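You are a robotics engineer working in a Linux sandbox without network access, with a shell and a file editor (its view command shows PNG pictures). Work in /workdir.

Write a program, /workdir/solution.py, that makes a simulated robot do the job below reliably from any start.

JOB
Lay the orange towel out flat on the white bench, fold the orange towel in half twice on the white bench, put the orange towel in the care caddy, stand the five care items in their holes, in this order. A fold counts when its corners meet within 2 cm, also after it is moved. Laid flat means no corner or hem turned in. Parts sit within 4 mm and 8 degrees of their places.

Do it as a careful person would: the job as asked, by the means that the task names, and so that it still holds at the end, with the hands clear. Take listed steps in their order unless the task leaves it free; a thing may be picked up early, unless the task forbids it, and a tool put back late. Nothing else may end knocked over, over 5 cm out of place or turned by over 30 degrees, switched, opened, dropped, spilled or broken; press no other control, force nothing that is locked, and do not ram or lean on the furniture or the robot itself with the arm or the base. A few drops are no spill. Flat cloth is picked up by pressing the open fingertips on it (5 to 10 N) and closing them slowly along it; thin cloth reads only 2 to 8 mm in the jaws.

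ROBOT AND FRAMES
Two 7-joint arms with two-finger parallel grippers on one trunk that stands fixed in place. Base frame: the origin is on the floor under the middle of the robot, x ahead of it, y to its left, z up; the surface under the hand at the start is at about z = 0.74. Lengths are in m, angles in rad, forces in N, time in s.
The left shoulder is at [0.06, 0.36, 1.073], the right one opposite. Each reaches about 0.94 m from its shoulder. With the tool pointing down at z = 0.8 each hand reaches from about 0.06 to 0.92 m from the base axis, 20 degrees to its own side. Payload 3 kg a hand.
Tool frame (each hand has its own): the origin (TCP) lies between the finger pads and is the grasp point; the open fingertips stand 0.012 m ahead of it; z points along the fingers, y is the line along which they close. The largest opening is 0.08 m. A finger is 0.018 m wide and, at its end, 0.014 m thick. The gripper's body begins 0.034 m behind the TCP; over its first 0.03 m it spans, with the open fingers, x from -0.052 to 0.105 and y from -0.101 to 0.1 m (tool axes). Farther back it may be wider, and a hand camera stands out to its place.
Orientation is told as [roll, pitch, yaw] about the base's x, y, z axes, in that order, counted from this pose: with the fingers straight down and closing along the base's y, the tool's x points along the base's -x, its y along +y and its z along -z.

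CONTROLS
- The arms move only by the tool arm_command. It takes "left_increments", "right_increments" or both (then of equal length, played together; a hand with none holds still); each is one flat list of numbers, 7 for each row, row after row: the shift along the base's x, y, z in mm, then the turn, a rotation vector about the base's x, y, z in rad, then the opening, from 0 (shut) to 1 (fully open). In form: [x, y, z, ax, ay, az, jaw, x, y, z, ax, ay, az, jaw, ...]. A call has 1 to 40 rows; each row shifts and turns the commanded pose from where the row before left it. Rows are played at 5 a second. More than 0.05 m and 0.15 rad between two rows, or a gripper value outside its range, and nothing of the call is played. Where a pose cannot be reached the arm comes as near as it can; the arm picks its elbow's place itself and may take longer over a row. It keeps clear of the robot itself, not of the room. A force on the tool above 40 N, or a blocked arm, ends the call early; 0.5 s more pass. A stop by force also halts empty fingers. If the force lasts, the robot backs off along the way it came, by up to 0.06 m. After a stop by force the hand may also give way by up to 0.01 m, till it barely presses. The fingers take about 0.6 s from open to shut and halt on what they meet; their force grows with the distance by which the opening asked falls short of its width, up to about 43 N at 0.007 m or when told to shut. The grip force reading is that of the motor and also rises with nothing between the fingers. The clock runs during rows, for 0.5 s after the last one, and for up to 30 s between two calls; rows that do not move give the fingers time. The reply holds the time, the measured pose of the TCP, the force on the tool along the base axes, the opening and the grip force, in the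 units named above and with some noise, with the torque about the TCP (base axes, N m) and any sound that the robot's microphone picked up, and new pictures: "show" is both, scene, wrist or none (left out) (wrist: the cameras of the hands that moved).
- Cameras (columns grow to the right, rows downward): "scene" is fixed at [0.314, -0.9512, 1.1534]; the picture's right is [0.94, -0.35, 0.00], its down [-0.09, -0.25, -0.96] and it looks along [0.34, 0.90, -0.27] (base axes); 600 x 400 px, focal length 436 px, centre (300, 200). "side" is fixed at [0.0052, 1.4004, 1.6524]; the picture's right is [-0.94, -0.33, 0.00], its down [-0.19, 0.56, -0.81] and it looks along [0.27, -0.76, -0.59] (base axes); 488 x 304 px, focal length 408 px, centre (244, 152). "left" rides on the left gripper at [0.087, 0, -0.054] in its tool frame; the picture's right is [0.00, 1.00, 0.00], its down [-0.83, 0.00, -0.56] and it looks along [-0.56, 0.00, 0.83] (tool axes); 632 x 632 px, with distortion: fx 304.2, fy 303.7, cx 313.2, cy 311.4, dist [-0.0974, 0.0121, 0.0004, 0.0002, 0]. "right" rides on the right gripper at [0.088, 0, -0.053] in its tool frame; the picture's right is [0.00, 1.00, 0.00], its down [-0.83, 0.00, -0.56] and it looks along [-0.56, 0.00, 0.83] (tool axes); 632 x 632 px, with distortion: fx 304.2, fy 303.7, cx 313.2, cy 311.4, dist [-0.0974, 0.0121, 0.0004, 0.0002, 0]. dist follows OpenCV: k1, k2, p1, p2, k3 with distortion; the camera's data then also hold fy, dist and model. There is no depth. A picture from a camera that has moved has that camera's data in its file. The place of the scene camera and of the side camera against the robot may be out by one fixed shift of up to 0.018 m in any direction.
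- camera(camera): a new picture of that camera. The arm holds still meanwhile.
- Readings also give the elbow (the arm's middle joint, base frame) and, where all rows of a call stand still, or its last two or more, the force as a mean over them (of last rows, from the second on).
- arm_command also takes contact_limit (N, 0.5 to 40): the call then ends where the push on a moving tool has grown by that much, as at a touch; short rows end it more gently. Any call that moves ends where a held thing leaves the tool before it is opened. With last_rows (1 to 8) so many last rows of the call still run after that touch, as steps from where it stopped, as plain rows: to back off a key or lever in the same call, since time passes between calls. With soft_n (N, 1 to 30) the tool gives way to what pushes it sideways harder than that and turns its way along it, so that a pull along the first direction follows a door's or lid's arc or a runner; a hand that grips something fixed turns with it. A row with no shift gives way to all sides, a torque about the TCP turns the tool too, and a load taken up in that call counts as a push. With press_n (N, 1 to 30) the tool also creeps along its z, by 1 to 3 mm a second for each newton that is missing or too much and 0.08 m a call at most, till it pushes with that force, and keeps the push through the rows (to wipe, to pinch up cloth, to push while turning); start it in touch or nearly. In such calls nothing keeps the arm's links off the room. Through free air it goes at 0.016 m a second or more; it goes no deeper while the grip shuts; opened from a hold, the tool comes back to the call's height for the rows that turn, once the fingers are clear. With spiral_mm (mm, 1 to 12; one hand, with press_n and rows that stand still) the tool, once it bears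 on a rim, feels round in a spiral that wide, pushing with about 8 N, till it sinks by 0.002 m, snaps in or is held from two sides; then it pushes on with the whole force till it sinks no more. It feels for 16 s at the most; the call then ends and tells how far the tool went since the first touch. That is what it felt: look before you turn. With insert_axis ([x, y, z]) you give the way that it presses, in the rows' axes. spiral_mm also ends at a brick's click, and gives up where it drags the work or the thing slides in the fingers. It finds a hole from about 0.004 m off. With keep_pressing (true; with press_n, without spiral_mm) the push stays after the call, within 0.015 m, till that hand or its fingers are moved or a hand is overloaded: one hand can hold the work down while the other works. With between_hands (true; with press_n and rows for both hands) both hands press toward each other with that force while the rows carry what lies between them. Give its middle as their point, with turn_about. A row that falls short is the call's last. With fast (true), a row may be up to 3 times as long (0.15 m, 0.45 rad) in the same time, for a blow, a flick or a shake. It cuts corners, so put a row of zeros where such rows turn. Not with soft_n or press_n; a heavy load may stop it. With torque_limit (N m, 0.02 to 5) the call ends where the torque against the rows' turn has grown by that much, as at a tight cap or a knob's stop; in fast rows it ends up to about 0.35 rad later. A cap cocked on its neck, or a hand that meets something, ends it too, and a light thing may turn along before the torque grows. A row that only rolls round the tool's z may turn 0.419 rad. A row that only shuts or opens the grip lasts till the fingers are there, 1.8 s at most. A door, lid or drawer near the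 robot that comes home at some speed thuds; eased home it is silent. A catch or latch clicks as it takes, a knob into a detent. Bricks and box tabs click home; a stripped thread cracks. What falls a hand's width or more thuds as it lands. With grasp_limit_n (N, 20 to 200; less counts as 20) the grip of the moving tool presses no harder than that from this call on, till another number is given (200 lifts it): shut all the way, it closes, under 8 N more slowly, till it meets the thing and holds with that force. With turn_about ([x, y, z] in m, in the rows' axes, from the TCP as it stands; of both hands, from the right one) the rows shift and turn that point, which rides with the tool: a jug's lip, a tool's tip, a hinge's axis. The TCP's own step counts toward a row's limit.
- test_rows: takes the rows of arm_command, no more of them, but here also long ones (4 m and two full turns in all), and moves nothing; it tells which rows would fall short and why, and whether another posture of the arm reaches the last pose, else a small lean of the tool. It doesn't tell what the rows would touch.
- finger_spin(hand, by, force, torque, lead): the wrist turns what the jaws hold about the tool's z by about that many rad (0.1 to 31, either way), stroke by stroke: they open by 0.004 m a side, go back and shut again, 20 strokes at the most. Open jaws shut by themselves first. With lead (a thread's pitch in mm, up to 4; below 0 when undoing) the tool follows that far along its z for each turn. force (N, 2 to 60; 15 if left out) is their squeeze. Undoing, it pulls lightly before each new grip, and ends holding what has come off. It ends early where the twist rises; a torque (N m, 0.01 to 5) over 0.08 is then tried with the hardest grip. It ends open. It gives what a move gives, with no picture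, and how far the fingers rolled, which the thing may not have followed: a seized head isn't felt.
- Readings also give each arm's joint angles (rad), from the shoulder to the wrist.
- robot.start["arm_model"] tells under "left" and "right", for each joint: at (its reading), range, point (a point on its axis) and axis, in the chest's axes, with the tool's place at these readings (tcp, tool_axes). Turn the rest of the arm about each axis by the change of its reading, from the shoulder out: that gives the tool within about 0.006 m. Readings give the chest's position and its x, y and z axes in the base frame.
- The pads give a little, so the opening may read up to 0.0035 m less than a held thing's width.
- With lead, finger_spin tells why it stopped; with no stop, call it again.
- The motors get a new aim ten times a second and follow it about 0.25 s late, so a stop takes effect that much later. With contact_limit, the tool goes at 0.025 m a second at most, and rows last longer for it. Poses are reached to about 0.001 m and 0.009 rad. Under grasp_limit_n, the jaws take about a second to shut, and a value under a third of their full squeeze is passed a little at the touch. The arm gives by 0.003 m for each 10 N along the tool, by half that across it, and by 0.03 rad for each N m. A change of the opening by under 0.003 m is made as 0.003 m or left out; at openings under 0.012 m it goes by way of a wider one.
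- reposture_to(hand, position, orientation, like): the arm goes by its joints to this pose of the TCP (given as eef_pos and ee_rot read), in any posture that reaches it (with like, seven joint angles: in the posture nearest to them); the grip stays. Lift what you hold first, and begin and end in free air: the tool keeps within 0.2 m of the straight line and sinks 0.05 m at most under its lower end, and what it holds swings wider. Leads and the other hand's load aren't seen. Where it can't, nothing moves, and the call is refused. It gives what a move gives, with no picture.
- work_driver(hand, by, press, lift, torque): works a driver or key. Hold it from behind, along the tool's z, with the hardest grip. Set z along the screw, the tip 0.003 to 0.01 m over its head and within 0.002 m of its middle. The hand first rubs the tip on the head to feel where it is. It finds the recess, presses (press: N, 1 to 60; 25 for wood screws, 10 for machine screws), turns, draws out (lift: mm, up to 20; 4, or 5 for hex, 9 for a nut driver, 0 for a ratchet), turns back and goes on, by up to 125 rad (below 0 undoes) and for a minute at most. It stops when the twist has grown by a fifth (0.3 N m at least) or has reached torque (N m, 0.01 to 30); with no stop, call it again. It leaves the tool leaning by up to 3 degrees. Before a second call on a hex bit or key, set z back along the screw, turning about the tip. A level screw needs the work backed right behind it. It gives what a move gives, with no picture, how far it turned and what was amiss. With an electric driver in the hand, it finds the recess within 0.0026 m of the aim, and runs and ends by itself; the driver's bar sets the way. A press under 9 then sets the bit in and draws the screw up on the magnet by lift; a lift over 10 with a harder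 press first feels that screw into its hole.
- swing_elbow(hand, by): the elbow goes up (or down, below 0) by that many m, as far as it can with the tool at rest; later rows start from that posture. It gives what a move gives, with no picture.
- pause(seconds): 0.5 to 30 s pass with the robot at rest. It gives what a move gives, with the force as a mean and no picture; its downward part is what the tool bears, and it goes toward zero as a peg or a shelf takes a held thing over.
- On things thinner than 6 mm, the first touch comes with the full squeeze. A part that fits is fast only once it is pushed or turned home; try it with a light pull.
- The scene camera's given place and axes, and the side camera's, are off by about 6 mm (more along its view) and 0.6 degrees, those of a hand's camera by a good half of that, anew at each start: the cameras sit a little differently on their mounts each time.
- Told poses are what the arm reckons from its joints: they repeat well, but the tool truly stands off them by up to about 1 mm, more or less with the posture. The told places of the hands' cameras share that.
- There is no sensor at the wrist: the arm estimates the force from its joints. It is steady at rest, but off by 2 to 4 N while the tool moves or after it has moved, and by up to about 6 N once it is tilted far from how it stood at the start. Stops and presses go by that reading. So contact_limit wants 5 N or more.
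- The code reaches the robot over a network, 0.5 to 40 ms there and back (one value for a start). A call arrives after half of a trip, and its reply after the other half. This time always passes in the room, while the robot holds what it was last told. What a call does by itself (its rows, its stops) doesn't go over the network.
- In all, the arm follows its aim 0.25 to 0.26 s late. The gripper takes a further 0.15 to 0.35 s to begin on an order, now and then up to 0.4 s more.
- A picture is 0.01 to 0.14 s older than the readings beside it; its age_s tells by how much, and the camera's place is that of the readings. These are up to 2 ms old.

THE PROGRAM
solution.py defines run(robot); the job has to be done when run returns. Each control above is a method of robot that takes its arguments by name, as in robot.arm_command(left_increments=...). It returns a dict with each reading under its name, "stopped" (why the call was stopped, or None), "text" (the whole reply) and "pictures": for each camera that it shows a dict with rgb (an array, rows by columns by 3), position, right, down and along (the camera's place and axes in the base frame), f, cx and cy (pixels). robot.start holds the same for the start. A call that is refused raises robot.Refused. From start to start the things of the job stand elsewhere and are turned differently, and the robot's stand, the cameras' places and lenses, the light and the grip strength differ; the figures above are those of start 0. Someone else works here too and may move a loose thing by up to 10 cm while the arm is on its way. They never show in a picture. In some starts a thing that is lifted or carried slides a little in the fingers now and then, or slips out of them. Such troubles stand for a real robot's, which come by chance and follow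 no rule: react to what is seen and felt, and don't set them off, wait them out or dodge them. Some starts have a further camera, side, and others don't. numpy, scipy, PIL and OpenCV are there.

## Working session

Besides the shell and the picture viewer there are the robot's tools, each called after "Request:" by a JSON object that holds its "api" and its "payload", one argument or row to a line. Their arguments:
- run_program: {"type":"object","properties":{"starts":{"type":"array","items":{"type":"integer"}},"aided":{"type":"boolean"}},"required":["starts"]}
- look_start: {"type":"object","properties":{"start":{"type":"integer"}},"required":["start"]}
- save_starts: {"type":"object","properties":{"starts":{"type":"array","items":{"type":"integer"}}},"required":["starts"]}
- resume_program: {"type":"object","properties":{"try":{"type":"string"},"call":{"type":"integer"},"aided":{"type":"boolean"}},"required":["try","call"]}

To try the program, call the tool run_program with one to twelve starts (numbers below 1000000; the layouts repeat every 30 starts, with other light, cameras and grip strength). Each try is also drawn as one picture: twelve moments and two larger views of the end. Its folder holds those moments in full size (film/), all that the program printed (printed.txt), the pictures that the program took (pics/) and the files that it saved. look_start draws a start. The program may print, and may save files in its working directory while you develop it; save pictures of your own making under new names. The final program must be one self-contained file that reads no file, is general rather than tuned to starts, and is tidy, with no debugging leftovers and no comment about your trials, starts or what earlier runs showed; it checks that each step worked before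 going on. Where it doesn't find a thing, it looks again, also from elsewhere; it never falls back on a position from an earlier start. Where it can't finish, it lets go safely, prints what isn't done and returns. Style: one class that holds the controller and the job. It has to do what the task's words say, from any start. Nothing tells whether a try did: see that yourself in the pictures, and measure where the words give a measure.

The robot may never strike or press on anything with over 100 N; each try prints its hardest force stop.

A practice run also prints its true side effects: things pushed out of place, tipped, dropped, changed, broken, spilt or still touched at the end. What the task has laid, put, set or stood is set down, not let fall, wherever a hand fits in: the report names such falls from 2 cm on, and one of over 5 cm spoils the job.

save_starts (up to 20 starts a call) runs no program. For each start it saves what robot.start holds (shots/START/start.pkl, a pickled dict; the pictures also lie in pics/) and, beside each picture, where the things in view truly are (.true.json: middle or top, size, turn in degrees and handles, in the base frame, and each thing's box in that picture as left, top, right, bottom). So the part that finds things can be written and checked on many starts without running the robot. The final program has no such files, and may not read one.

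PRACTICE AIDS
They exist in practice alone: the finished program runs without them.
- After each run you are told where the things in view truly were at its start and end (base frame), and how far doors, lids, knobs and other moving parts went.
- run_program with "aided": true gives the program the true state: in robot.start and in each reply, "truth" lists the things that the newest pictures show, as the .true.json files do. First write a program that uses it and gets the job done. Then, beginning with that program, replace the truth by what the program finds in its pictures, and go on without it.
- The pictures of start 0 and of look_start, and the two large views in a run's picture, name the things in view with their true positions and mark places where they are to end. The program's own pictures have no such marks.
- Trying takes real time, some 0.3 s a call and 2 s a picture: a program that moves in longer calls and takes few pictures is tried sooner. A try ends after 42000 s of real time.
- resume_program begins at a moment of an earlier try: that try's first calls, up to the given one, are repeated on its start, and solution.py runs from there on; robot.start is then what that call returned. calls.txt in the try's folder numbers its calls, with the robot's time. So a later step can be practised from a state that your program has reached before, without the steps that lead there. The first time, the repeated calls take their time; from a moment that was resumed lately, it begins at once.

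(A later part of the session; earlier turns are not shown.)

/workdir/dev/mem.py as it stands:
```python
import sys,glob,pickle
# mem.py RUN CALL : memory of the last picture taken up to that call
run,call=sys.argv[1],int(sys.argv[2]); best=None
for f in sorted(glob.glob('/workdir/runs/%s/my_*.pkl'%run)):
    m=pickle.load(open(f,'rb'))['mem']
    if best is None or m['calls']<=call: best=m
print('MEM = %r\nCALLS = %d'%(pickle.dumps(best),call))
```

Request:
{"api": "run_program", "payload": {
  "starts": [480,481,482,483,486,490,493,494,496,498,500,501],
  "aided": true
}}

```text
start 480: the program ran to its end; ended at 4447 s after 2034 calls; force stops 0; side effects: none; picture: runs/064_start480/film.png
truly, at the start (base frame, m): orange towel middle [0.44, -0.198, 0.761], its own corners [[0.451, -0.31, 0.747], [0.416, -0.243, 0.741], [0.533, -0.151, 0.754], [0.415, -0.204, 0.741]], 19% lying open; white bench top [0.64, 0.179, 0.74], turned 90.0 degrees; care caddy top [0.415, 0.154, 0.744], turned 90.0 degrees; green solution bottle middle [0.492, 0.349, 0.794], turned -90.0 degrees; mini whitener bottle middle [0.306, 0.349, 0.788], turned -90.0 degrees; round dauber brush middle [0.552, 0.349, 0.79], turned -90.0 degrees; suede eraser middle [0.428, 0.349, 0.779], turned -90.0 degrees; cedar block middle [0.366, 0.349, 0.775], turned -90.0 degrees; stock board middle [0.43, 0.349, 0.744], turned -90.0 degrees; care caddy middle [0.445, 0.154, 0.758], turned -90.0 degrees; folded grey shorts middle [0.436, 0.579, 0.764], turned -89.0 degrees; folded black shorts middle [0.428, 0.576, 0.748], turned -91.0 degrees
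truly, at the end (base frame, m): orange towel middle [0.424, 0.151, 0.749], its own corners [[0.506, 0.218, 0.759], [0.508, 0.218, 0.751], [0.528, 0.229, 0.756], [0.519, 0.227, 0.752]], 27% lying open; white bench top [0.64, 0.179, 0.74], turned 90.0 degrees; care caddy top [0.415, 0.154, 0.744], turned 90.0 degrees; green solution bottle middle [0.492, 0.349, 0.794], turned -90.0 degrees; mini whitener bottle middle [0.306, 0.349, 0.788], turned -90.0 degrees; round dauber brush middle [0.552, 0.349, 0.79], turned -90.0 degrees; suede eraser middle [0.428, 0.349, 0.779], turned -90.0 degrees; cedar block middle [0.366, 0.349, 0.775], turned -90.0 degrees; folded grey shorts middle [0.436, 0.579, 0.764], turned -89.0 degrees; folded black shorts middle [0.428, 0.576, 0.748], turned -91.0 degrees
flat at 442
folds 1 worst 10 neat
folds 2 worst 10 untidy
folds 2 worst 24 neat
folds 2 worst 36 untidy
flat at 1098
folds 1 worst 28 neat
folds 2 worst 34 untidy
folds 2 worst 49 neat
folds 2 worst 39 untidy
flat at 1641
folds 1 worst 11 neat
folds 2 worst 20 untidy
folds 2 worst 28 neat
folds 2 worst 29 untidy
flat at 2144
folds 1 worst 15 neat
folds 2 worst 21 untidy
folds 2 worst 32 neat
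folds 2 worst 35 untidy
flat at 3722
folds 1 worst 18 neat
folds 2 worst 18 untidy
folds 2 worst 78 untidy
folds 2 worst 82 untidy
flat at 4202
folds 1 worst 14 neat
folds 2 worst 15 untidy
folds 2 worst 34 neat
folds 2 worst 25 untidy
Not done: lay the towel flat, fold it twice and put it in the caddy; stand the care items in their holes (the folds did not come out neat).

start 481: the program ran to its end; ended at 1986 s after 960 calls; force stops 0; side effects: none; picture: runs/064_start481/film.png
truly, at the start (base frame, m): orange towel middle [0.44, -0.277, 0.762], its own corners [[0.516, -0.359, 0.751], [0.44, -0.328, 0.741], [0.47, -0.169, 0.741], [0.424, -0.34, 0.745]], 16% lying open; white bench top [0.64, 0.079, 0.74], turned 90.0 degrees; care caddy top [0.415, 0.054, 0.744], turned 90.0 degrees; green solution bottle middle [0.492, 0.249, 0.794], turned -90.0 degrees; mini whitener bottle middle [0.306, 0.249, 0.788], turned -90.0 degrees; round dauber brush middle [0.552, 0.249, 0.79], turned -90.0 degrees; suede eraser middle [0.428, 0.249, 0.779], turned -90.0 degrees; cedar block middle [0.366, 0.249, 0.775], turned -90.0 degrees; stock board middle [0.43, 0.249, 0.744], turned -90.0 degrees; blue work shorts middle [0.863, 0.433, 0.768], its own corners (two of the hem, then the upper outer ends) [[0.907, 0.386, 0.741], [0.894, 0.494, 0.741], [0.912, 0.484, 0.764], [0.95, 0.431, 0.743]], the middle of its top edge [0.869, 0.523, 0.776], 24% lying open; care caddy middle [0.445, 0.054, 0.758], turned -90.0 degrees; folded grey shorts middle [0.436, 0.479, 0.764], turned -89.0 degrees; folded black shorts middle [0.428, 0.476, 0.748], turned -91.0 degrees
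truly, at the end (base frame, m): orange towel middle [0.424, 0.06, 0.75], its own corners [[0.519, 0.129, 0.752], [0.513, 0.129, 0.753], [0.508, 0.137, 0.745], [0.518, 0.131, 0.751]], 26% lying open; white bench top [0.64, 0.079, 0.74], turned 90.0 degrees; care caddy top [0.415, 0.054, 0.744], turned 90.0 degrees; green solution bottle middle [0.57, 0.141, 0.79], turned -136.0 degrees; mini whitener bottle middle [0.571, 0.093, 0.784], turned -93.0 degrees; round dauber brush middle [0.552, 0.249, 0.79], turned -90.0 degrees; suede eraser middle [0.428, 0.249, 0.779], turned -90.0 degrees; cedar block middle [0.351, -0.144, 0.767], turned 120.0 degrees; folded grey shorts middle [0.436, 0.479, 0.764], turned -89.0 degrees; folded black shorts middle [0.428, 0.476, 0.748], turned -91.0 degrees
flat at 277
folds 1 worst 19 neat
folds 2 worst 21 untidy
folds 2 worst 30 neat
folds 2 worst 30 untidy
flat at 1060
folds 1 worst 7 neat
folds 2 worst 17 untidy
folds 2 worst 30 neat
folds 2 worst 35 untidy
flat at 1590
folds 1 worst 9 neat
folds 2 worst 12 neat
folds 2 worst 15 neat
Not done: stand the care items in their holes (row 1 steps farther than a row can; nothing moved).

start 482: the program ran to its end; ended at 1800 s after 752 calls; force stops 1, the hardest at 45 N; side effects: none; picture: runs/064_start482/film.png
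truly, at the start (base frame, m): orange towel middle [0.547, -0.396, 0.761], its own corners [[0.556, -0.505, 0.747], [0.524, -0.436, 0.741], [0.602, -0.331, 0.771], [0.499, -0.419, 0.741]], 24% lying open; white bench top [0.69, -0.021, 0.74], turned 90.0 degrees; care caddy top [0.465, -0.046, 0.744], turned 90.0 degrees; green solution bottle middle [0.542, 0.149, 0.794], turned -90.0 degrees; mini whitener bottle middle [0.356, 0.149, 0.788], turned -90.0 degrees; round dauber brush middle [0.602, 0.149, 0.79], turned -90.0 degrees; suede eraser middle [0.491, 0.152, 0.779], turned -153.0 degrees; cedar block middle [0.416, 0.149, 0.775], turned -90.0 degrees; stock board middle [0.48, 0.149, 0.744], turned -90.0 degrees; care caddy middle [0.495, -0.046, 0.758], turned -90.0 degrees; folded grey shorts middle [0.486, 0.379, 0.764], turned -89.0 degrees; folded black shorts middle [0.478, 0.376, 0.748], turned -91.0 degrees
truly, at the end (base frame, m): orange towel middle [0.511, -0.4, 0.742], its own corners [[0.653, -0.602, 0.745], [0.378, -0.582, 0.741], [0.369, -0.205, 0.748], [0.627, -0.223, 0.749]], 97% lying open; white bench top [0.69, -0.021, 0.74], turned 90.0 degrees; care caddy top [0.465, -0.046, 0.744], turned 90.0 degrees; green solution bottle middle [0.542, 0.149, 0.794], turned -90.0 degrees; mini whitener bottle middle [0.356, 0.149, 0.788], turned -90.0 degrees; round dauber brush middle [0.602, 0.149, 0.79], turned -90.0 degrees; suede eraser middle [0.491, 0.152, 0.779], turned -153.0 degrees; cedar block middle [0.416, 0.149, 0.775], turned -90.0 degrees; folded grey shorts middle [0.486, 0.379, 0.764], turned -89.0 degrees; folded black shorts middle [0.478, 0.376, 0.748], turned -91.0 degrees
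Not done: lay the towel flat, fold it twice and put it in the caddy; stand the care items in their holes (the towel could not be laid flat).

start 483: the program ran to its end; ended at 6014 s after 2697 calls; force stops 0; side effects: none; picture: runs/064_start483/film.png
truly, at the start (base frame, m): orange towel middle [0.416, -0.301, 0.764], its own corners [[0.49, -0.395, 0.753], [0.424, -0.368, 0.742], [0.441, -0.169, 0.741], [0.397, -0.345, 0.741]], 18% lying open; white bench top [0.64, 0.029, 0.74], turned 90.0 degrees; care caddy top [0.415, 0.004, 0.744], turned 90.0 degrees; green solution bottle middle [0.492, 0.199, 0.794], turned -90.0 degrees; mini whitener bottle middle [0.306, 0.199, 0.788], turned -90.0 degrees; round dauber brush middle [0.552, 0.199, 0.79], turned -90.0 degrees; suede eraser middle [0.441, 0.197, 0.779], turned 171.0 degrees; cedar block middle [0.366, 0.199, 0.775], turned -90.0 degrees; stock board middle [0.43, 0.199, 0.744], turned -90.0 degrees; care caddy middle [0.445, 0.004, 0.758], turned -90.0 degrees; blue work shorts middle [0.862, 0.383, 0.768], its own corners (two of the hem, then the upper outer ends) [[0.907, 0.336, 0.741], [0.894, 0.444, 0.741], [0.912, 0.434, 0.764], [0.95, 0.382, 0.743]], the middle of its top edge [0.869, 0.473, 0.776], 24% lying open; folded grey shorts middle [0.436, 0.429, 0.764], turned -89.0 degrees; folded black shorts middle [0.428, 0.426, 0.748], turned -91.0 degrees
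truly, at the end (base frame, m): orange towel middle [0.431, 0.002, 0.749], its own corners [[0.527, 0.07, 0.76], [0.519, 0.068, 0.765], [0.52, 0.08, 0.751], [0.521, 0.057, 0.758]], 26% lying open; white bench top [0.64, 0.029, 0.74], turned 90.0 degrees; care caddy top [0.415, 0.004, 0.744], turned 90.0 degrees; green solution bottle middle [0.367, -0.185, 0.758], turned -64.0 degrees; mini whitener bottle middle [0.306, 0.199, 0.788], turned -90.0 degrees; round dauber brush middle [0.552, 0.199, 0.79], turned -90.0 degrees; suede eraser middle [0.441, 0.197, 0.779], turned 171.0 degrees; cedar block middle [0.366, 0.199, 0.775], turned -90.0 degrees; care caddy middle [0.445, 0.004, 0.758], turned -90.0 degrees; stock board middle [0.43, 0.199, 0.744], turned -90.0 degrees
flat at 410
folds 1 worst 12 neat
folds 2 worst 13 untidy
folds 2 worst 21 neat
folds 2 worst 23 untidy
flat at 1720
folds 1 worst 11 neat
folds 2 worst 16 untidy
folds 2 worst 30 neat
folds 2 worst 207 bad
flat at 2145
folds 1 worst 6 neat
folds 2 worst 32 untidy
folds 2 worst 31 untidy
folds 2 worst 47 untidy
flat at 3437
folds 1 worst 30 neat
folds 2 worst 30 untidy
folds 2 worst 43 untidy
folds 2 worst 68 untidy
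flat at 4567
folds 1 worst 22 untidy
flat at 5718
folds 1 worst 35 neat
folds 2 worst 24 neat
folds 2 worst 25 neat
drop green 0.4
Not done: stand the care items in their holes (not in its hole: green solution bottle, mini whitener bottle, cedar block, suede eraser, round dauber brush).

start 486: the program ran to its end; ended at 1743 s after 850 calls; force stops 2, the hardest at 57 N; side effects: none; picture: runs/064_start486/film.png
truly, at the start (base frame, m): orange towel middle [0.435, -0.168, 0.762], its own corners [[0.5, -0.262, 0.747], [0.428, -0.226, 0.741], [0.477, -0.081, 0.76], [0.421, -0.173, 0.741]], 20% lying open; white bench top [0.64, 0.179, 0.74], turned 90.0 degrees; care caddy top [0.415, 0.154, 0.744], turned 90.0 degrees; green solution bottle middle [0.492, 0.349, 0.794], turned -90.0 degrees; mini whitener bottle middle [0.255, 0.273, 0.753], turned 139.0 degrees; round dauber brush middle [0.552, 0.349, 0.79], turned -90.0 degrees; suede eraser middle [0.428, 0.349, 0.779], turned -90.0 degrees; cedar block middle [0.366, 0.349, 0.775], turned -90.0 degrees; stock board middle [0.43, 0.349, 0.744], turned -90.0 degrees; care caddy middle [0.445, 0.154, 0.758], turned -90.0 degrees; folded grey shorts middle [0.436, 0.579, 0.764], turned -89.0 degrees; folded black shorts middle [0.428, 0.576, 0.748], turned -91.0 degrees; blue work shorts middle [0.862, 0.533, 0.768], its own corners (two of the hem, then the upper outer ends) [[0.907, 0.486, 0.741], [0.894, 0.594, 0.741], [0.912, 0.584, 0.764], [0.949, 0.532, 0.743]], the middle of its top edge [0.868, 0.623, 0.776], 24% lying open
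truly, at the end (base frame, m): orange towel middle [0.434, 0.15, 0.748], its own corners [[0.533, 0.211, 0.749], [0.527, 0.214, 0.751], [0.527, 0.219, 0.748], [0.53, 0.22, 0.752]], 26% lying open; white bench top [0.64, 0.179, 0.74], turned 90.0 degrees; care caddy top [0.415, 0.154, 0.744], turned 90.0 degrees; green solution bottle middle [0.57, 0.242, 0.79], turned -134.0 degrees; mini whitener bottle middle [0.569, 0.193, 0.784], turned -120.0 degrees; round dauber brush middle [0.552, 0.349, 0.79], turned -90.0 degrees; suede eraser middle [0.428, 0.349, 0.779], turned -90.0 degrees; cedar block middle [0.346, -0.042, 0.767], turned 114.0 degrees; folded grey shorts middle [0.436, 0.579, 0.764], turned -89.0 degrees; folded black shorts middle [0.428, 0.576, 0.748], turned -91.0 degrees
flat at 260
folds 1 worst 4 neat
folds 2 worst 12 untidy
folds 2 worst 20 neat
folds 2 worst 31 untidy
flat at 1317
folds 1 worst 18 neat
folds 2 worst 16 neat
folds 2 worst 10 neat
drop mini  0.7
Not done: stand the care items in their holes (row 1 steps farther than a row can; nothing moved).

start 490: the program ran to its end; ended at 1336 s after 623 calls; force stops 0; side effects: none; picture: runs/064_start490/film.png
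truly, at the start (base frame, m): orange towel middle [0.576, -0.363, 0.762], its own corners [[0.627, -0.463, 0.745], [0.567, -0.425, 0.741], [0.592, -0.228, 0.755], [0.555, -0.412, 0.761]], 23% lying open; white bench top [0.69, -0.021, 0.74], turned 90.0 degrees; care caddy top [0.465, -0.046, 0.744], turned 90.0 degrees; green solution bottle middle [0.542, 0.149, 0.794], turned -90.0 degrees; mini whitener bottle middle [0.335, 0.105, 0.788], turned 180.0 degrees; round dauber brush middle [0.602, 0.149, 0.79], turned -90.0 degrees; suede eraser middle [0.478, 0.149, 0.779], turned -90.0 degrees; cedar block middle [0.416, 0.149, 0.775], turned -90.0 degrees; stock board middle [0.48, 0.149, 0.744], turned -90.0 degrees; care caddy middle [0.495, -0.046, 0.758], turned -90.0 degrees; folded grey shorts middle [0.486, 0.379, 0.764], turned -89.0 degrees; folded black shorts middle [0.478, 0.376, 0.748], turned -91.0 degrees
truly, at the end (base frame, m): orange towel middle [0.479, -0.051, 0.748], its own corners [[0.573, 0.02, 0.754], [0.567, 0.021, 0.754], [0.569, 0.024, 0.747], [0.572, 0.022, 0.753]], 27% lying open; white bench top [0.69, -0.021, 0.74], turned 90.0 degrees; care caddy top [0.465, -0.046, 0.744], turned 90.0 degrees; green solution bottle middle [0.62, 0.041, 0.79], turned -113.0 degrees; mini whitener bottle middle [0.62, -0.008, 0.784], turned 174.0 degrees; round dauber brush middle [0.602, 0.149, 0.79], turned -90.0 degrees; suede eraser middle [0.478, 0.149, 0.779], turned -90.0 degrees; cedar block middle [0.392, -0.248, 0.767], turned 121.0 degrees; folded grey shorts middle [0.486, 0.379, 0.764], turned -89.0 degrees; folded black shorts middle [0.478, 0.376, 0.748], turned -91.0 degrees
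flat at 265
folds 1 worst 10 neat
folds 2 worst 19 untidy
folds 2 worst 20 neat
folds 2 worst 38 bad
flat at 1032
folds 1 worst 12 neat
folds 2 worst 11 neat
folds 2 worst 9 neat
Not done: stand the care items in their holes (row 1 steps farther than a row can; nothing moved).

start 493: the program ran to its end; ended at 1006 s after 476 calls; force stops 0; side effects: none; picture: runs/064_start493/film.png
truly, at the start (base frame, m): orange towel middle [0.525, -0.383, 0.76], its own corners [[0.595, -0.49, 0.743], [0.531, -0.451, 0.741], [0.456, -0.201, 0.741], [0.512, -0.395, 0.741]], 28% lying open; white bench top [0.64, -0.021, 0.74], turned 90.0 degrees; care caddy top [0.415, -0.046, 0.744], turned 90.0 degrees; green solution bottle middle [0.492, 0.149, 0.794], turned -90.0 degrees; mini whitener bottle middle [0.285, 0.151, 0.788], turned 26.0 degrees; round dauber brush middle [0.552, 0.149, 0.79], turned -90.0 degrees; suede eraser middle [0.428, 0.149, 0.779], turned -90.0 degrees; cedar block middle [0.366, 0.149, 0.775], turned -90.0 degrees; stock board middle [0.43, 0.149, 0.744], turned -90.0 degrees; care caddy middle [0.445, -0.046, 0.758], turned -90.0 degrees; folded grey shorts middle [0.436, 0.379, 0.764], turned -89.0 degrees; folded black shorts middle [0.428, 0.376, 0.748], turned -91.0 degrees
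truly, at the end (base frame, m): orange towel middle [0.431, -0.048, 0.748], its own corners [[0.531, 0.014, 0.751], [0.527, 0.014, 0.753], [0.524, 0.022, 0.745], [0.525, 0.02, 0.752]], 26% lying open; white bench top [0.64, -0.021, 0.74], turned 90.0 degrees; care caddy top [0.415, -0.046, 0.744], turned 90.0 degrees; green solution bottle middle [0.441, 0.043, 0.762], turned -99.0 degrees; mini whitener bottle middle [0.571, -0.006, 0.784], turned 27.0 degrees; round dauber brush middle [0.552, 0.149, 0.79], turned -90.0 degrees; suede eraser middle [0.428, 0.149, 0.779], turned -90.0 degrees; cedar block middle [0.339, -0.244, 0.767], turned 115.0 degrees; folded grey shorts middle [0.436, 0.379, 0.764], turned -89.0 degrees; folded black shorts middle [0.428, 0.376, 0.748], turned -91.0 degrees
flat at 456
folds 1 worst 14 neat
folds 2 worst 13 neat
folds 2 worst 13 neat
drop green 0.3
Not done: stand the care items in their holes (row 1 steps farther than a row can; nothing moved).

start 494: the program ran to its end; ended at 2033 s after 996 calls; force stops 0; side effects: none; picture: runs/064_start494/film.png
truly, at the start (base frame, m): orange towel middle [0.579, -0.236, 0.764], its own corners [[0.638, -0.328, 0.756], [0.583, -0.293, 0.741], [0.637, -0.18, 0.741], [0.552, -0.273, 0.768]], 17% lying open; white bench top [0.69, 0.129, 0.74], turned 90.0 degrees; care caddy top [0.465, 0.104, 0.744], turned 90.0 degrees; green solution bottle middle [0.542, 0.299, 0.794], turned -90.0 degrees; mini whitener bottle middle [0.356, 0.299, 0.788], turned -90.0 degrees; round dauber brush middle [0.602, 0.299, 0.79], turned -90.0 degrees; suede eraser middle [0.432, 0.308, 0.779], turned -179.0 degrees; cedar block middle [0.332, 0.256, 0.775], turned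 -2.0 degrees; stock board middle [0.48, 0.299, 0.744], turned -90.0 degrees; care caddy middle [0.495, 0.104, 0.758], turned -90.0 degrees; folded grey shorts middle [0.486, 0.529, 0.764], turned -89.0 degrees; folded black shorts middle [0.478, 0.526, 0.748], turned -91.0 degrees
truly, at the end (base frame, m): orange towel middle [0.486, 0.12, 0.748], its own corners [[0.572, 0.196, 0.745], [0.577, 0.193, 0.755], [0.583, 0.186, 0.752], [0.583, 0.18, 0.756]], 26% lying open; white bench top [0.69, 0.129, 0.74], turned 90.0 degrees; care caddy top [0.471, 0.122, 0.744], turned 90.0 degrees; green solution bottle middle [0.627, 0.209, 0.79], turned -135.0 degrees; mini whitener bottle middle [0.627, 0.16, 0.784], turned -112.0 degrees; round dauber brush middle [0.394, -0.078, 0.783], turned 172.0 degrees; suede eraser middle [0.627, 0.08, 0.775], turned 180.0 degrees; cedar block middle [0.627, 0.031, 0.771], turned -90.0 degrees; folded grey shorts middle [0.486, 0.529, 0.764], turned -89.0 degrees; folded black shorts middle [0.478, 0.526, 0.748], turned -91.0 degrees
flat at 281
folds 1 worst 18 neat
folds 2 worst 19 untidy
folds 2 worst 21 neat
folds 2 worst 27 untidy
flat at 898
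folds 1 worst 21 neat
folds 2 worst 21 untidy
folds 2 worst 49 neat
folds 2 worst 57 untidy
flat at 1549
folds 1 worst 16 neat
folds 2 worst 14 neat
folds 2 worst 23 neat
drop cedar 0.3
drop suede 0.0
Not done: stand the care items in their holes (row 1 steps farther than a row can; nothing moved).

start 496: the program ran to its end; ended at 4113 s after 1883 calls; force stops 1, the hardest at 40 N; side effects: none; picture: runs/064_start496/film.png
truly, at the start (base frame, m): orange towel middle [0.563, -0.342, 0.762], its own corners [[0.613, -0.437, 0.741], [0.534, -0.394, 0.741], [0.616, -0.251, 0.774], [0.528, -0.396, 0.741]], 20% lying open; white bench top [0.69, -0.021, 0.74], turned 90.0 degrees; care caddy top [0.465, -0.046, 0.744], turned 90.0 degrees; green solution bottle middle [0.542, 0.149, 0.794], turned -90.0 degrees; mini whitener bottle middle [0.356, 0.149, 0.788], turned -90.0 degrees; round dauber brush middle [0.602, 0.149, 0.79], turned -90.0 degrees; suede eraser middle [0.478, 0.149, 0.779], turned -90.0 degrees; cedar block middle [0.416, 0.149, 0.775], turned -90.0 degrees; stock board middle [0.48, 0.149, 0.744], turned -90.0 degrees; care caddy middle [0.495, -0.046, 0.758], turned -90.0 degrees; folded grey shorts middle [0.486, 0.379, 0.764], turned -89.0 degrees; folded black shorts middle [0.478, 0.376, 0.748], turned -91.0 degrees
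truly, at the end (base frame, m): orange towel middle [0.481, -0.047, 0.748], its own corners [[0.572, 0.023, 0.746], [0.575, 0.023, 0.748], [0.578, 0.025, 0.75], [0.569, 0.022, 0.752]], 26% lying open; white bench top [0.69, -0.021, 0.74], turned 90.0 degrees; care caddy top [0.465, -0.046, 0.744], turned 90.0 degrees; green solution bottle middle [0.62, 0.043, 0.79], turned -115.0 degrees; mini whitener bottle middle [0.621, -0.006, 0.784], turned -135.0 degrees; round dauber brush middle [0.602, 0.149, 0.79], turned -90.0 degrees; suede eraser middle [0.478, 0.149, 0.779], turned -90.0 degrees; cedar block middle [0.354, -0.264, 0.756], turned 118.0 degrees; folded grey shorts middle [0.486, 0.379, 0.764], turned -89.0 degrees; folded black shorts middle [0.478, 0.376, 0.748], turned -91.0 degrees
flat at 405
folds 1 worst 17 neat
folds 2 worst 19 untidy
folds 2 worst 21 neat
folds 2 worst 25 untidy
flat at 1692
folds 1 worst 16 neat
folds 2 worst 11 untidy
folds 2 worst 27 neat
folds 2 worst 24 untidy
flat at 2376
folds 1 worst 24 neat
folds 2 worst 26 untidy
folds 2 worst 36 neat
folds 2 worst 46 untidy
flat at 2798
folds 1 worst 8 untidy
flat at 3226
folds 1 worst 21 neat
folds 2 worst 23 untidy
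folds 2 worst 25 neat
folds 2 worst 23 untidy
flat at 3814
folds 1 worst 9 neat
folds 2 worst 12 neat
folds 2 worst 9 neat
Not done: stand the care items in their holes (row 1 steps farther than a row can; nothing moved).

start 498: the program ran to its end; ended at 581 s after 294 calls; force stops 0; side effects: none; picture: runs/064_start498/film.png
truly, at the start (base frame, m): orange towel middle [0.589, -0.186, 0.759], its own corners [[0.625, -0.29, 0.741], [0.578, -0.236, 0.741], [0.672, -0.149, 0.755], [0.528, -0.164, 0.741]], 23% lying open; white bench top [0.69, 0.179, 0.74], turned 90.0 degrees; care caddy top [0.465, 0.154, 0.744], turned 90.0 degrees; green solution bottle middle [0.542, 0.349, 0.794], turned -90.0 degrees; mini whitener bottle middle [0.356, 0.349, 0.788], turned -90.0 degrees; round dauber brush middle [0.602, 0.349, 0.79], turned -90.0 degrees; suede eraser middle [0.478, 0.349, 0.779], turned -90.0 degrees; cedar block middle [0.416, 0.349, 0.775], turned -90.0 degrees; stock board middle [0.48, 0.349, 0.744], turned -90.0 degrees; care caddy middle [0.495, 0.154, 0.758], turned -90.0 degrees; folded grey shorts middle [0.486, 0.579, 0.764], turned -89.0 degrees; folded black shorts middle [0.478, 0.576, 0.748], turned -91.0 degrees
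truly, at the end (base frame, m): orange towel middle [0.481, 0.15, 0.748], its own corners [[0.574, 0.213, 0.752], [0.577, 0.218, 0.751], [0.576, 0.225, 0.75], [0.569, 0.219, 0.747]], 27% lying open; white bench top [0.69, 0.179, 0.74], turned 90.0 degrees; care caddy top [0.465, 0.154, 0.744], turned 90.0 degrees; green solution bottle middle [0.54, 0.347, 0.794], turned -90.0 degrees; mini whitener bottle middle [0.356, 0.349, 0.788], turned -90.0 degrees; round dauber brush middle [0.602, 0.349, 0.79], turned -90.0 degrees; suede eraser middle [0.478, 0.349, 0.779], turned -90.0 degrees; cedar block middle [0.416, 0.349, 0.775], turned -90.0 degrees; folded grey shorts middle [0.486, 0.579, 0.764], turned -89.0 degrees; folded black shorts middle [0.478, 0.576, 0.748], turned -91.0 degrees
flat at 346
folds 1 worst 13 neat
folds 2 worst 18 neat
folds 2 worst 12 neat
Not done: stand the care items in their holes (row 1 steps farther than a row can; nothing moved).

start 500: the program ran to its end; ended at 3083 s after 1505 calls; force stops 0; side effects: none; picture: runs/064_start500/film.png
truly, at the start (base frame, m): orange towel middle [0.641, -0.363, 0.764], its own corners [[0.681, -0.466, 0.746], [0.618, -0.394, 0.741], [0.705, -0.286, 0.763], [0.61, -0.406, 0.741]], 19% lying open; white bench top [0.74, 0.029, 0.74], turned 90.0 degrees; care caddy top [0.515, 0.004, 0.744], turned 90.0 degrees; green solution bottle middle [0.592, 0.199, 0.794], turned -90.0 degrees; mini whitener bottle middle [0.406, 0.199, 0.788], turned -90.0 degrees; round dauber brush middle [0.652, 0.199, 0.79], turned -90.0 degrees; suede eraser middle [0.528, 0.199, 0.779], turned -90.0 degrees; cedar block middle [0.466, 0.199, 0.775], turned -90.0 degrees;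 care caddy middle [0.545, 0.004, 0.758], turned -90.0 degrees; stock board middle [0.53, 0.199, 0.744], turned -90.0 degrees; folded grey shorts middle [0.536, 0.429, 0.764], turned -89.0 degrees
truly, at the end (base frame, m): orange towel middle [0.534, 0.002, 0.748], its own corners [[0.631, 0.068, 0.752], [0.624, 0.067, 0.759], [0.622, 0.075, 0.747], [0.628, 0.076, 0.749]], 26% lying open; white bench top [0.74, 0.029, 0.74], turned 90.0 degrees; care caddy top [0.517, 0.007, 0.744], turned 90.0 degrees; green solution bottle middle [0.671, 0.135, 0.791], turned -146.0 degrees; mini whitener bottle middle [0.671, 0.045, 0.784], turned 179.0 degrees; round dauber brush middle [0.448, -0.192, 0.783], turned -172.0 degrees; suede eraser middle [0.673, -0.034, 0.775], turned -90.0 degrees; cedar block middle [0.672, -0.083, 0.771], turned 180.0 degrees; folded grey shorts middle [0.536, 0.429, 0.764], turned -89.0 degrees; folded black shorts middle [0.528, 0.426, 0.748], turned -91.0 degrees
flat at 301
folds 1 worst 33 untidy
flat at 580
folds 1 worst 11 neat
folds 2 worst 15 untidy
folds 2 worst 16 neat
folds 2 worst 37 untidy
flat at 1081
folds 1 worst 14 neat
folds 2 worst 12 untidy
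folds 2 worst 26 neat
folds 2 worst 33 untidy
flat at 1583
folds 1 worst 8 neat
folds 2 worst 10 untidy
folds 2 worst 21 neat
folds 2 worst 26 untidy
flat at 2108
folds 1 worst 10 neat
folds 2 worst 12 untidy
folds 2 worst 23 neat
folds 2 worst 42 untidy
flat at 2586
folds 1 worst 9 neat
folds 2 worst 11 neat
folds 2 worst 15 neat
drop green 1.0
drop mini  0.8
Not done: stand the care items in their holes (row 1 steps farther than a row can; nothing moved).

start 501: the program ran to its end; ended at 1137 s after 567 calls; force stops 0; side effects: none; picture: runs/064_start501/film.png
truly, at the start (base frame, m): orange towel middle [0.596, -0.22, 0.759], its own corners [[0.603, -0.323, 0.757], [0.562, -0.26, 0.741], [0.68, -0.151, 0.76], [0.519, -0.25, 0.756]], 23% lying open; white bench top [0.69, 0.129, 0.74], turned 90.0 degrees; care caddy top [0.465, 0.104, 0.744], turned 90.0 degrees; green solution bottle middle [0.542, 0.299, 0.794], turned -90.0 degrees; mini whitener bottle middle [0.356, 0.299, 0.788], turned -90.0 degrees; round dauber brush middle [0.602, 0.299, 0.79], turned -90.0 degrees; suede eraser middle [0.478, 0.299, 0.779], turned -90.0 degrees; cedar block middle [0.416, 0.299, 0.775], turned -90.0 degrees; stock board middle [0.48, 0.299, 0.744], turned -90.0 degrees; care caddy middle [0.495, 0.104, 0.758], turned -90.0 degrees; folded grey shorts middle [0.486, 0.529, 0.764], turned -89.0 degrees; folded black shorts middle [0.478, 0.526, 0.748], turned -91.0 degrees
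truly, at the end (base frame, m): orange towel middle [0.48, 0.1, 0.748], its own corners [[0.578, 0.168, 0.756], [0.578, 0.163, 0.756], [0.569, 0.173, 0.745], [0.573, 0.168, 0.753]], 27% lying open; white bench top [0.69, 0.129, 0.74], turned 90.0 degrees; care caddy top [0.465, 0.104, 0.744], turned 90.0 degrees; green solution bottle middle [0.621, 0.193, 0.79], turned -135.0 degrees; mini whitener bottle middle [0.621, 0.144, 0.784], turned -113.0 degrees; round dauber brush middle [0.602, 0.299, 0.79], turned -90.0 degrees; suede eraser middle [0.478, 0.299, 0.779], turned -90.0 degrees; cedar block middle [0.388, -0.095, 0.767], turned 126.0 degrees; folded grey shorts middle [0.486, 0.529, 0.764], turned -89.0 degrees; folded black shorts middle [0.478, 0.526, 0.748], turned -91.0 degrees
flat at 233
folds 1 worst 12 neat
folds 2 worst 12 untidy
folds 2 worst 22 neat
folds 2 worst 48 untidy
flat at 850
folds 1 worst 17 neat
folds 2 worst 18 neat
folds 2 worst 17 neat
Not done: stand the care items in their holes (row 1 steps farther than a row can; nothing moved).
```

```bash
cd /workdir/runs; for s in 480 481 500 494; do echo $s; grep -h "^STATE fold\|^> straighten\|^> stow" 064_start$s/log.txt | sed 's/ w [0-9.]* [0-9.]* |.*//; s/<([0-9, ]*)>//; s/  */ /g' | cut -c3-120 | head -18; done
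```

```text
480
ATE fold1 L [ -2 0 -10]=10 R [-4 3 -3]=6 in [ -3 -391 7]=391 out [ -1 -394 0]=394 z [ 0 7 10 10]
ATE fold2 L [-4 -1 -2]=5 R [-5 -5 2]=7 in [-1 4 5]=6 out [0 8 1]=8 z [0 5 3 2]
straighten 
ATE fold2 L [ 4 -12 1]=13 R [-8 -1 3]=9 in [-10 22 2]=24 out [ 2 11 0]=11 z [1 3 0 0]
stow 
ATE fold2 L [-5 2 7]=9 R [-12 4 1]=13 in [ 19 -15 1]=24 out [ 26 -17 7]=32 z [11 12 11 4]
ATE fold1 L [ -7 -26 -8]=28 R [ -7 -10 6]=14 in [ 9 -377 6]=377 out [ 9 -393 -8]=393 z [0 6 0 8]
ATE fold2 L [ -5 -27 -1]=27 R [3 0 7]=8 in [ 3 28 19]=34 out [-5 1 11]=12 z [ 0 19 12 1]
straighten 
ATE fold2 L [-11 -37 0]=39 R [1 5 2]=5 in [12 46 11]=49 out [0 4 9]=10 z [ 0 11 9 0]
stow 
ATE fold2 L [-23 -6 8]=25 R [ 2 -2 0]=3 in [ 30 22 -12]=39 out [ 5 18 -4]=19 z [21 9 9 13]
ATE fold1 L [-9 0 -6]=11 R [-6 8 0]=10 in [ -1 -387 4]=387 out [ -4 -395 -2]=395 z [0 4 4 6]
ATE fold2 L [-9 -2 -8]=12 R [-11 -10 6]=16 in [-7 -3 18]=20 out [-5 5 4]=8 z [ 0 18 12 8]
straighten 
ATE fold2 L [ 3 -16 -3]=17 R [-6 -4 6]=9 in [-10 23 10]=27 out [-1 11 1]=11 z [ 0 10 4 3]
stow 
ATE fold2 L [-4 -2 12]=13 R [-5 -7 -2]=9 in [ 21 0 -12]=24 out [22 5 2]=23 z [20 8 10 8]
481
ATE fold1 L [-3 -3 -4]=6 R [ -1 -7 -18]=19 in [ -3 -394 1]=394 out [ -5 -390 15]=390 z [ 0 1 19 4]
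ATE fold2 L [-4 -3 -1]=5 R [-1 -2 18]=18 in [ 0 9 19]=21 out [-3 8 0]=9 z [ 0 19 1 1]
straighten 
ATE fold2 L [ 2 -13 0]=13 R [ 6 3 19]=20 in [ 5 23 19]=30 out [1 7 0]=7 z [ 0 19 0 0]
stow 
ATE fold2 L [-11 3 9]=15 R [ 8 -1 -14]=16 in [ 14 23 -11]=29 out [-5 27 12]=30 z [18 7 21 9]
ATE fold1 L [-6 -3 0]=7 R [-6 0 0]=6 in [ 0 -394 0]=394 out [ 0 -397 0]=397 z [0 0 0 0]
ATE fold2 L [-9 -4 0]=10 R [-6 -2 0]=6 in [ 0 6 14]=15 out [-3 4 14]=15 z [ 0 14 14 0]
straighten 
ATE fold2 L [ 7 -16 0]=17 R [-8 9 4]=13 in [-12 26 10]=30 out [3 1 6]=7 z [ 0 10 6 0]
stow 
ATE fold2 L [-13 29 -8]=33 R [-4 1 -1]=4 in [14 4 -3]=15 out [ 5 32 -10]=34 z [ 7 4 5 15]
ATE fold1 L [-3 -3 -3]=5 R [-2 -3 -8]=9 in [ 1 -393 0]=393 out [ 0 -393 5]=393 z [ 2 2 10 5]
ATE fold2 L [-4 -3 -1]=5 R [-4 -1 7]=8 in [ 0 10 7]=12 out [ 0 8 -1]=8 z [0 7 0 1]
stow 
ATE fold2 L [-6 -1 1]=6 R [-9 6 -6]=12 in [-5 9 -8]=13 out [-2 2 -1]=3 z [12 4 10 11]
500
ATE fold1 L [ 28 -17 0]=33 R [ -2 -20 -10]=22 in [ -14 -395 0]=395 out [ 16 -392 10]=392 z [ 0 0 10 0]
ATE fold1 L [-9 -2 2]=9 R [-10 4 1]=11 in [ 3 -391 3]=391 out [ 4 -397 4]=397 z [2 5 4 0]
ATE fold2 L [-10 -2 1]=10 R [-10 -7 -1]=12 in [ 3 -7 6]=10 out [ 3 -2 8]=9 z [1 7 8 0]
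straighten 
ATE fold2 L [ 0 -13 0]=13 R [-11 -1 1]=11 in [-4 13 3]=14 out [7 1 2]=7 z [0 3 2 0]
stow 
ATE fold2 L [-31 20 1]=37 R [-16 0 -1]=16 in [ 7 3 -6]=10 out [-8 23 -4]=25 z [13 7 8 12]
ATE fold1 L [-6 -4 -4]=8 R [ -3 -6 -12]=14 in [ 0 -396 1]=396 out [ -3 -394 9]=394 z [ 0 1 13 4]
ATE fold2 L [-7 -4 0]=8 R [-6 0 8]=10 in [-1 6 9]=11 out [-2 2 1]=3 z [0 9 1 0]
straighten 
ATE fold2 L [ 1 -19 -3]=19 R [-1 3 5]=6 in [10 23 5]=26 out [12 1 -3]=12 z [0 5 0 3]
stow 
ATE fold2 L [-30 12 6]=33 R [ 2 4 -13]=14 in [ 22 8 -12]=26 out [-10 16 7]=20 z [16 4 17 10]
ATE fold1 L [-5 1 0]=5 R [-8 -1 0]=8 in [ -1 -396 4]=396 out [ 2 -394 4]=394 z [0 4 4 0]
ATE fold2 L [-5 0 0]=5 R [-8 -2 3]=9 in [-2 -3 7]=8 out [ 1 -1 4]=4 z [0 7 4 0]
straighten 
ATE fold2 L [ 6 -12 0]=13 R [-5 2 0]=5 in [-6 20 0]=21 out [5 6 0]=8 z [0 0 0 0]
stow 
494
ATE fold1 L [-2 -6 -3]=7 R [ 1 -7 -17]=18 in [ 1 -395 0]=395 out [ -2 -394 14]=394 z [ 0 0 17 3]
ATE fold2 L [-1 -7 -1]=7 R [-3 -3 12]=13 in [-10 8 14]=19 out [-8 4 1]=9 z [ 0 14 2 1]
straighten 
ATE fold2 L [ 4 -14 0]=15 R [0 0 7]=7 in [-2 20 7]=21 out [2 6 0]=6 z [0 7 0 0]
stow 
ATE fold2 L [-18 9 8]=22 R [ 0 2 -13]=13 in [ 12 17 -11]=24 out [-6 24 10]=27 z [15 4 17 7]
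ATE fold1 L [ 0 2 -11]=11 R [ 18 -2 -11]=21 in [ 2 -396 0]=396 out [ -16 -392 0]=392 z [ 0 0 11 11]
ATE fold2 L [-1 2 -5]=5 R [17 0 13]=21 in [-2 3 13]=13 out [-20 5 -5]=21 z [ 0 13 0 5]
straighten 
ATE fold2 L [ -1 -42 -1]=42 R [20 2 6]=21 in [11 47 6]=49 out [-10 3 -1]=10 z [0 6 0 1]
stow 
ATE fold2 L [-29 17 15]=37 R [ -8 -51 -9]=52 in [ 14 -52 -19]=57 out [-7 16 5]=18 z [23 4 13 8]
ATE fold1 L [-8 3 -8]=12 R [ 4 1 -15]=16 in [ 8 -394 0]=394 out [ -4 -392 7]=392 z [ 0 0 15 8]
ATE fold2 L [-7 4 0]=8 R [ 0 -3 11]=11 in [ 6 -5 12]=14 out [-1 2 1]=2 z [ 0 12 1 0]
stow 
ATE fold2 L [ 0 -7 4]=8 R [ -6 4 -10]=12 in [-11 17 -11]=23 out [-5 6 3]=8 z [15 4 14 11]
```

```bash
cd /workdir/dev; ls; wc -l p[0-9]_*.py; cat build.sh; cat e33.py
```

```text
base.py
build.sh
crop.py
e1.py
e10.py
e11.py
e12.py
e13.py
e14.py
e15.py
e16.py
e17.py
e18.py
e19.py
e2.py
e20.py
e21.py
e22.py
e23.py
e24.py
e25.py
e26.py
e27.py
e28.py
e3.py
e30.py
e31.py
e32.py
e33.py
e4.py
e5.py
e6.py
e7.py
e8.py
e9.py
flow.sh
hooks.py
job.py
kin.py
last.sh
lg.py
lr.sh
mem.py
mont.py
old_p2_v1.txt
old_p2_v2.txt
old_p2_v3.txt
old_p2_v4.txt
old_p2_v5.txt
old_p3_v1.txt
old_p3_v2.txt
old_p5_v1.txt
p0_head.py
p1_motion.py
p2_towel.py
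p3_fold.py
p5_items.py
p9_tail.py
pin.py
rel.py
rl.sh
seq.py
show.py
spk.py
t1.py
t10.py
t11.py
t12.py
t13.py
t14.py
t15.py
t16.py
t17.py
t18.py
t19.py
t2.py
t20.py
t21.py
t22.py
t23.py
t24.py
t25.py
t26.py
t27.py
t28.py
t29.py
t3.py
t30.py
t31.py
t32.py
t33.py
t34.py
t4.py
t5.py
t6.py
t7.py
t8.py
t9.py
util.py
vis.py
  110 p0_head.py
  282 p1_motion.py
  469 p2_towel.py
  220 p3_fold.py
  335 p5_items.py
   30 p9_tail.py
 1446 total
#!/bin/bash
# build.sh [experiment.py|-] [RUN CALL]  |  build.sh final
cd /workdir/dev
cat p[0-9]_*.py > job.py
if [ "$1" = final ]; then cp job.py ../solution.py; else
  cat job.py hooks.py > ../solution.py
  if [ -n "$1" -a "$1" != - ]; then cat $1 >> ../solution.py; fi
  if [ -n "$2" ]; then python3 mem.py $2 $3 >> ../solution.py; fi
fi
python3 -m py_compile ../solution.py && echo built; date
def watch(job):
    lf, fo = Dev.lay_flat, Dev.inspect
    def lay_flat(self):
        o = lf(self); tstate(self, 'flat', None); print('flat at %.0f' % self.state['time_s']); return o
    def inspect(self, folds):
        o, neat = fo(self, folds); tstate(self, 'fold%d' % folds, None); e = -1
        if self.thing('orange towel') and getattr(self, 'T0', None):
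            T = np.array(self.thing('orange towel')['own_corners'])[self.T0]
            e = max(dist(T[a], T[b]) for a, b in (((0, 3), (1, 2)) if folds == 1 else combinations(range(4), 2)))
        log('CHECK', folds, 'worst %.0f' % (1000 * e), o is not None, neat); print('folds', folds, 'worst %.0f' % (1000 * e), 'neat' if neat else 'untidy' if o is not None else 'bad')
        return o, neat
    Dev.lay_flat, Dev.inspect = lay_flat, inspect
def experiment(job):
    watch(job); rng = np.random.default_rng(int(1e4 * job.here('left')[0]) + int(1e4 * job.here('right')[1])); ins = Dev.insert
    drops = [ITEMS[k] for k in rng.permutation(4)[:2]] + [BRUSH]
    def insert(self, hand, item):
        if item not in drops: return ins(self, hand, item)
        drops.remove(item); foot = item.parts[-1][1] - item.grip
        self.go(hand, np.r_[self.here(hand)[:2], 0.85 + foot, self.here(hand)[3:]])
        goal = self.aloft(hand, self.caddy_point(0.065, -SIDE[hand] * 0.075), 0.85 + foot, heading(self.caddy["along"]) - SIDE[hand] * np.pi / 2)
        at = self.here(hand); part = rng.uniform(0, 1); n = max(int(dist(at[:2], goal[:2]) / 0.045), 2); d = (goal - at) / n
        self.play({hand: [[*(1000 * d[:3]), 0, 0, float(np.clip(d[5], -.14, .14)), 0 if k < int(part * n) else 0.05] for k in range(n)] + [[0] * 6 + [0.05]] * 8}); self.jaw[hand] = 0.05
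        log('DROP', item.name, part); print('drop', item.name[:5], '%.1f' % part)
        return False
    Dev.insert = insert
    job.run()
    tstate(job, 'end', 'left')
```

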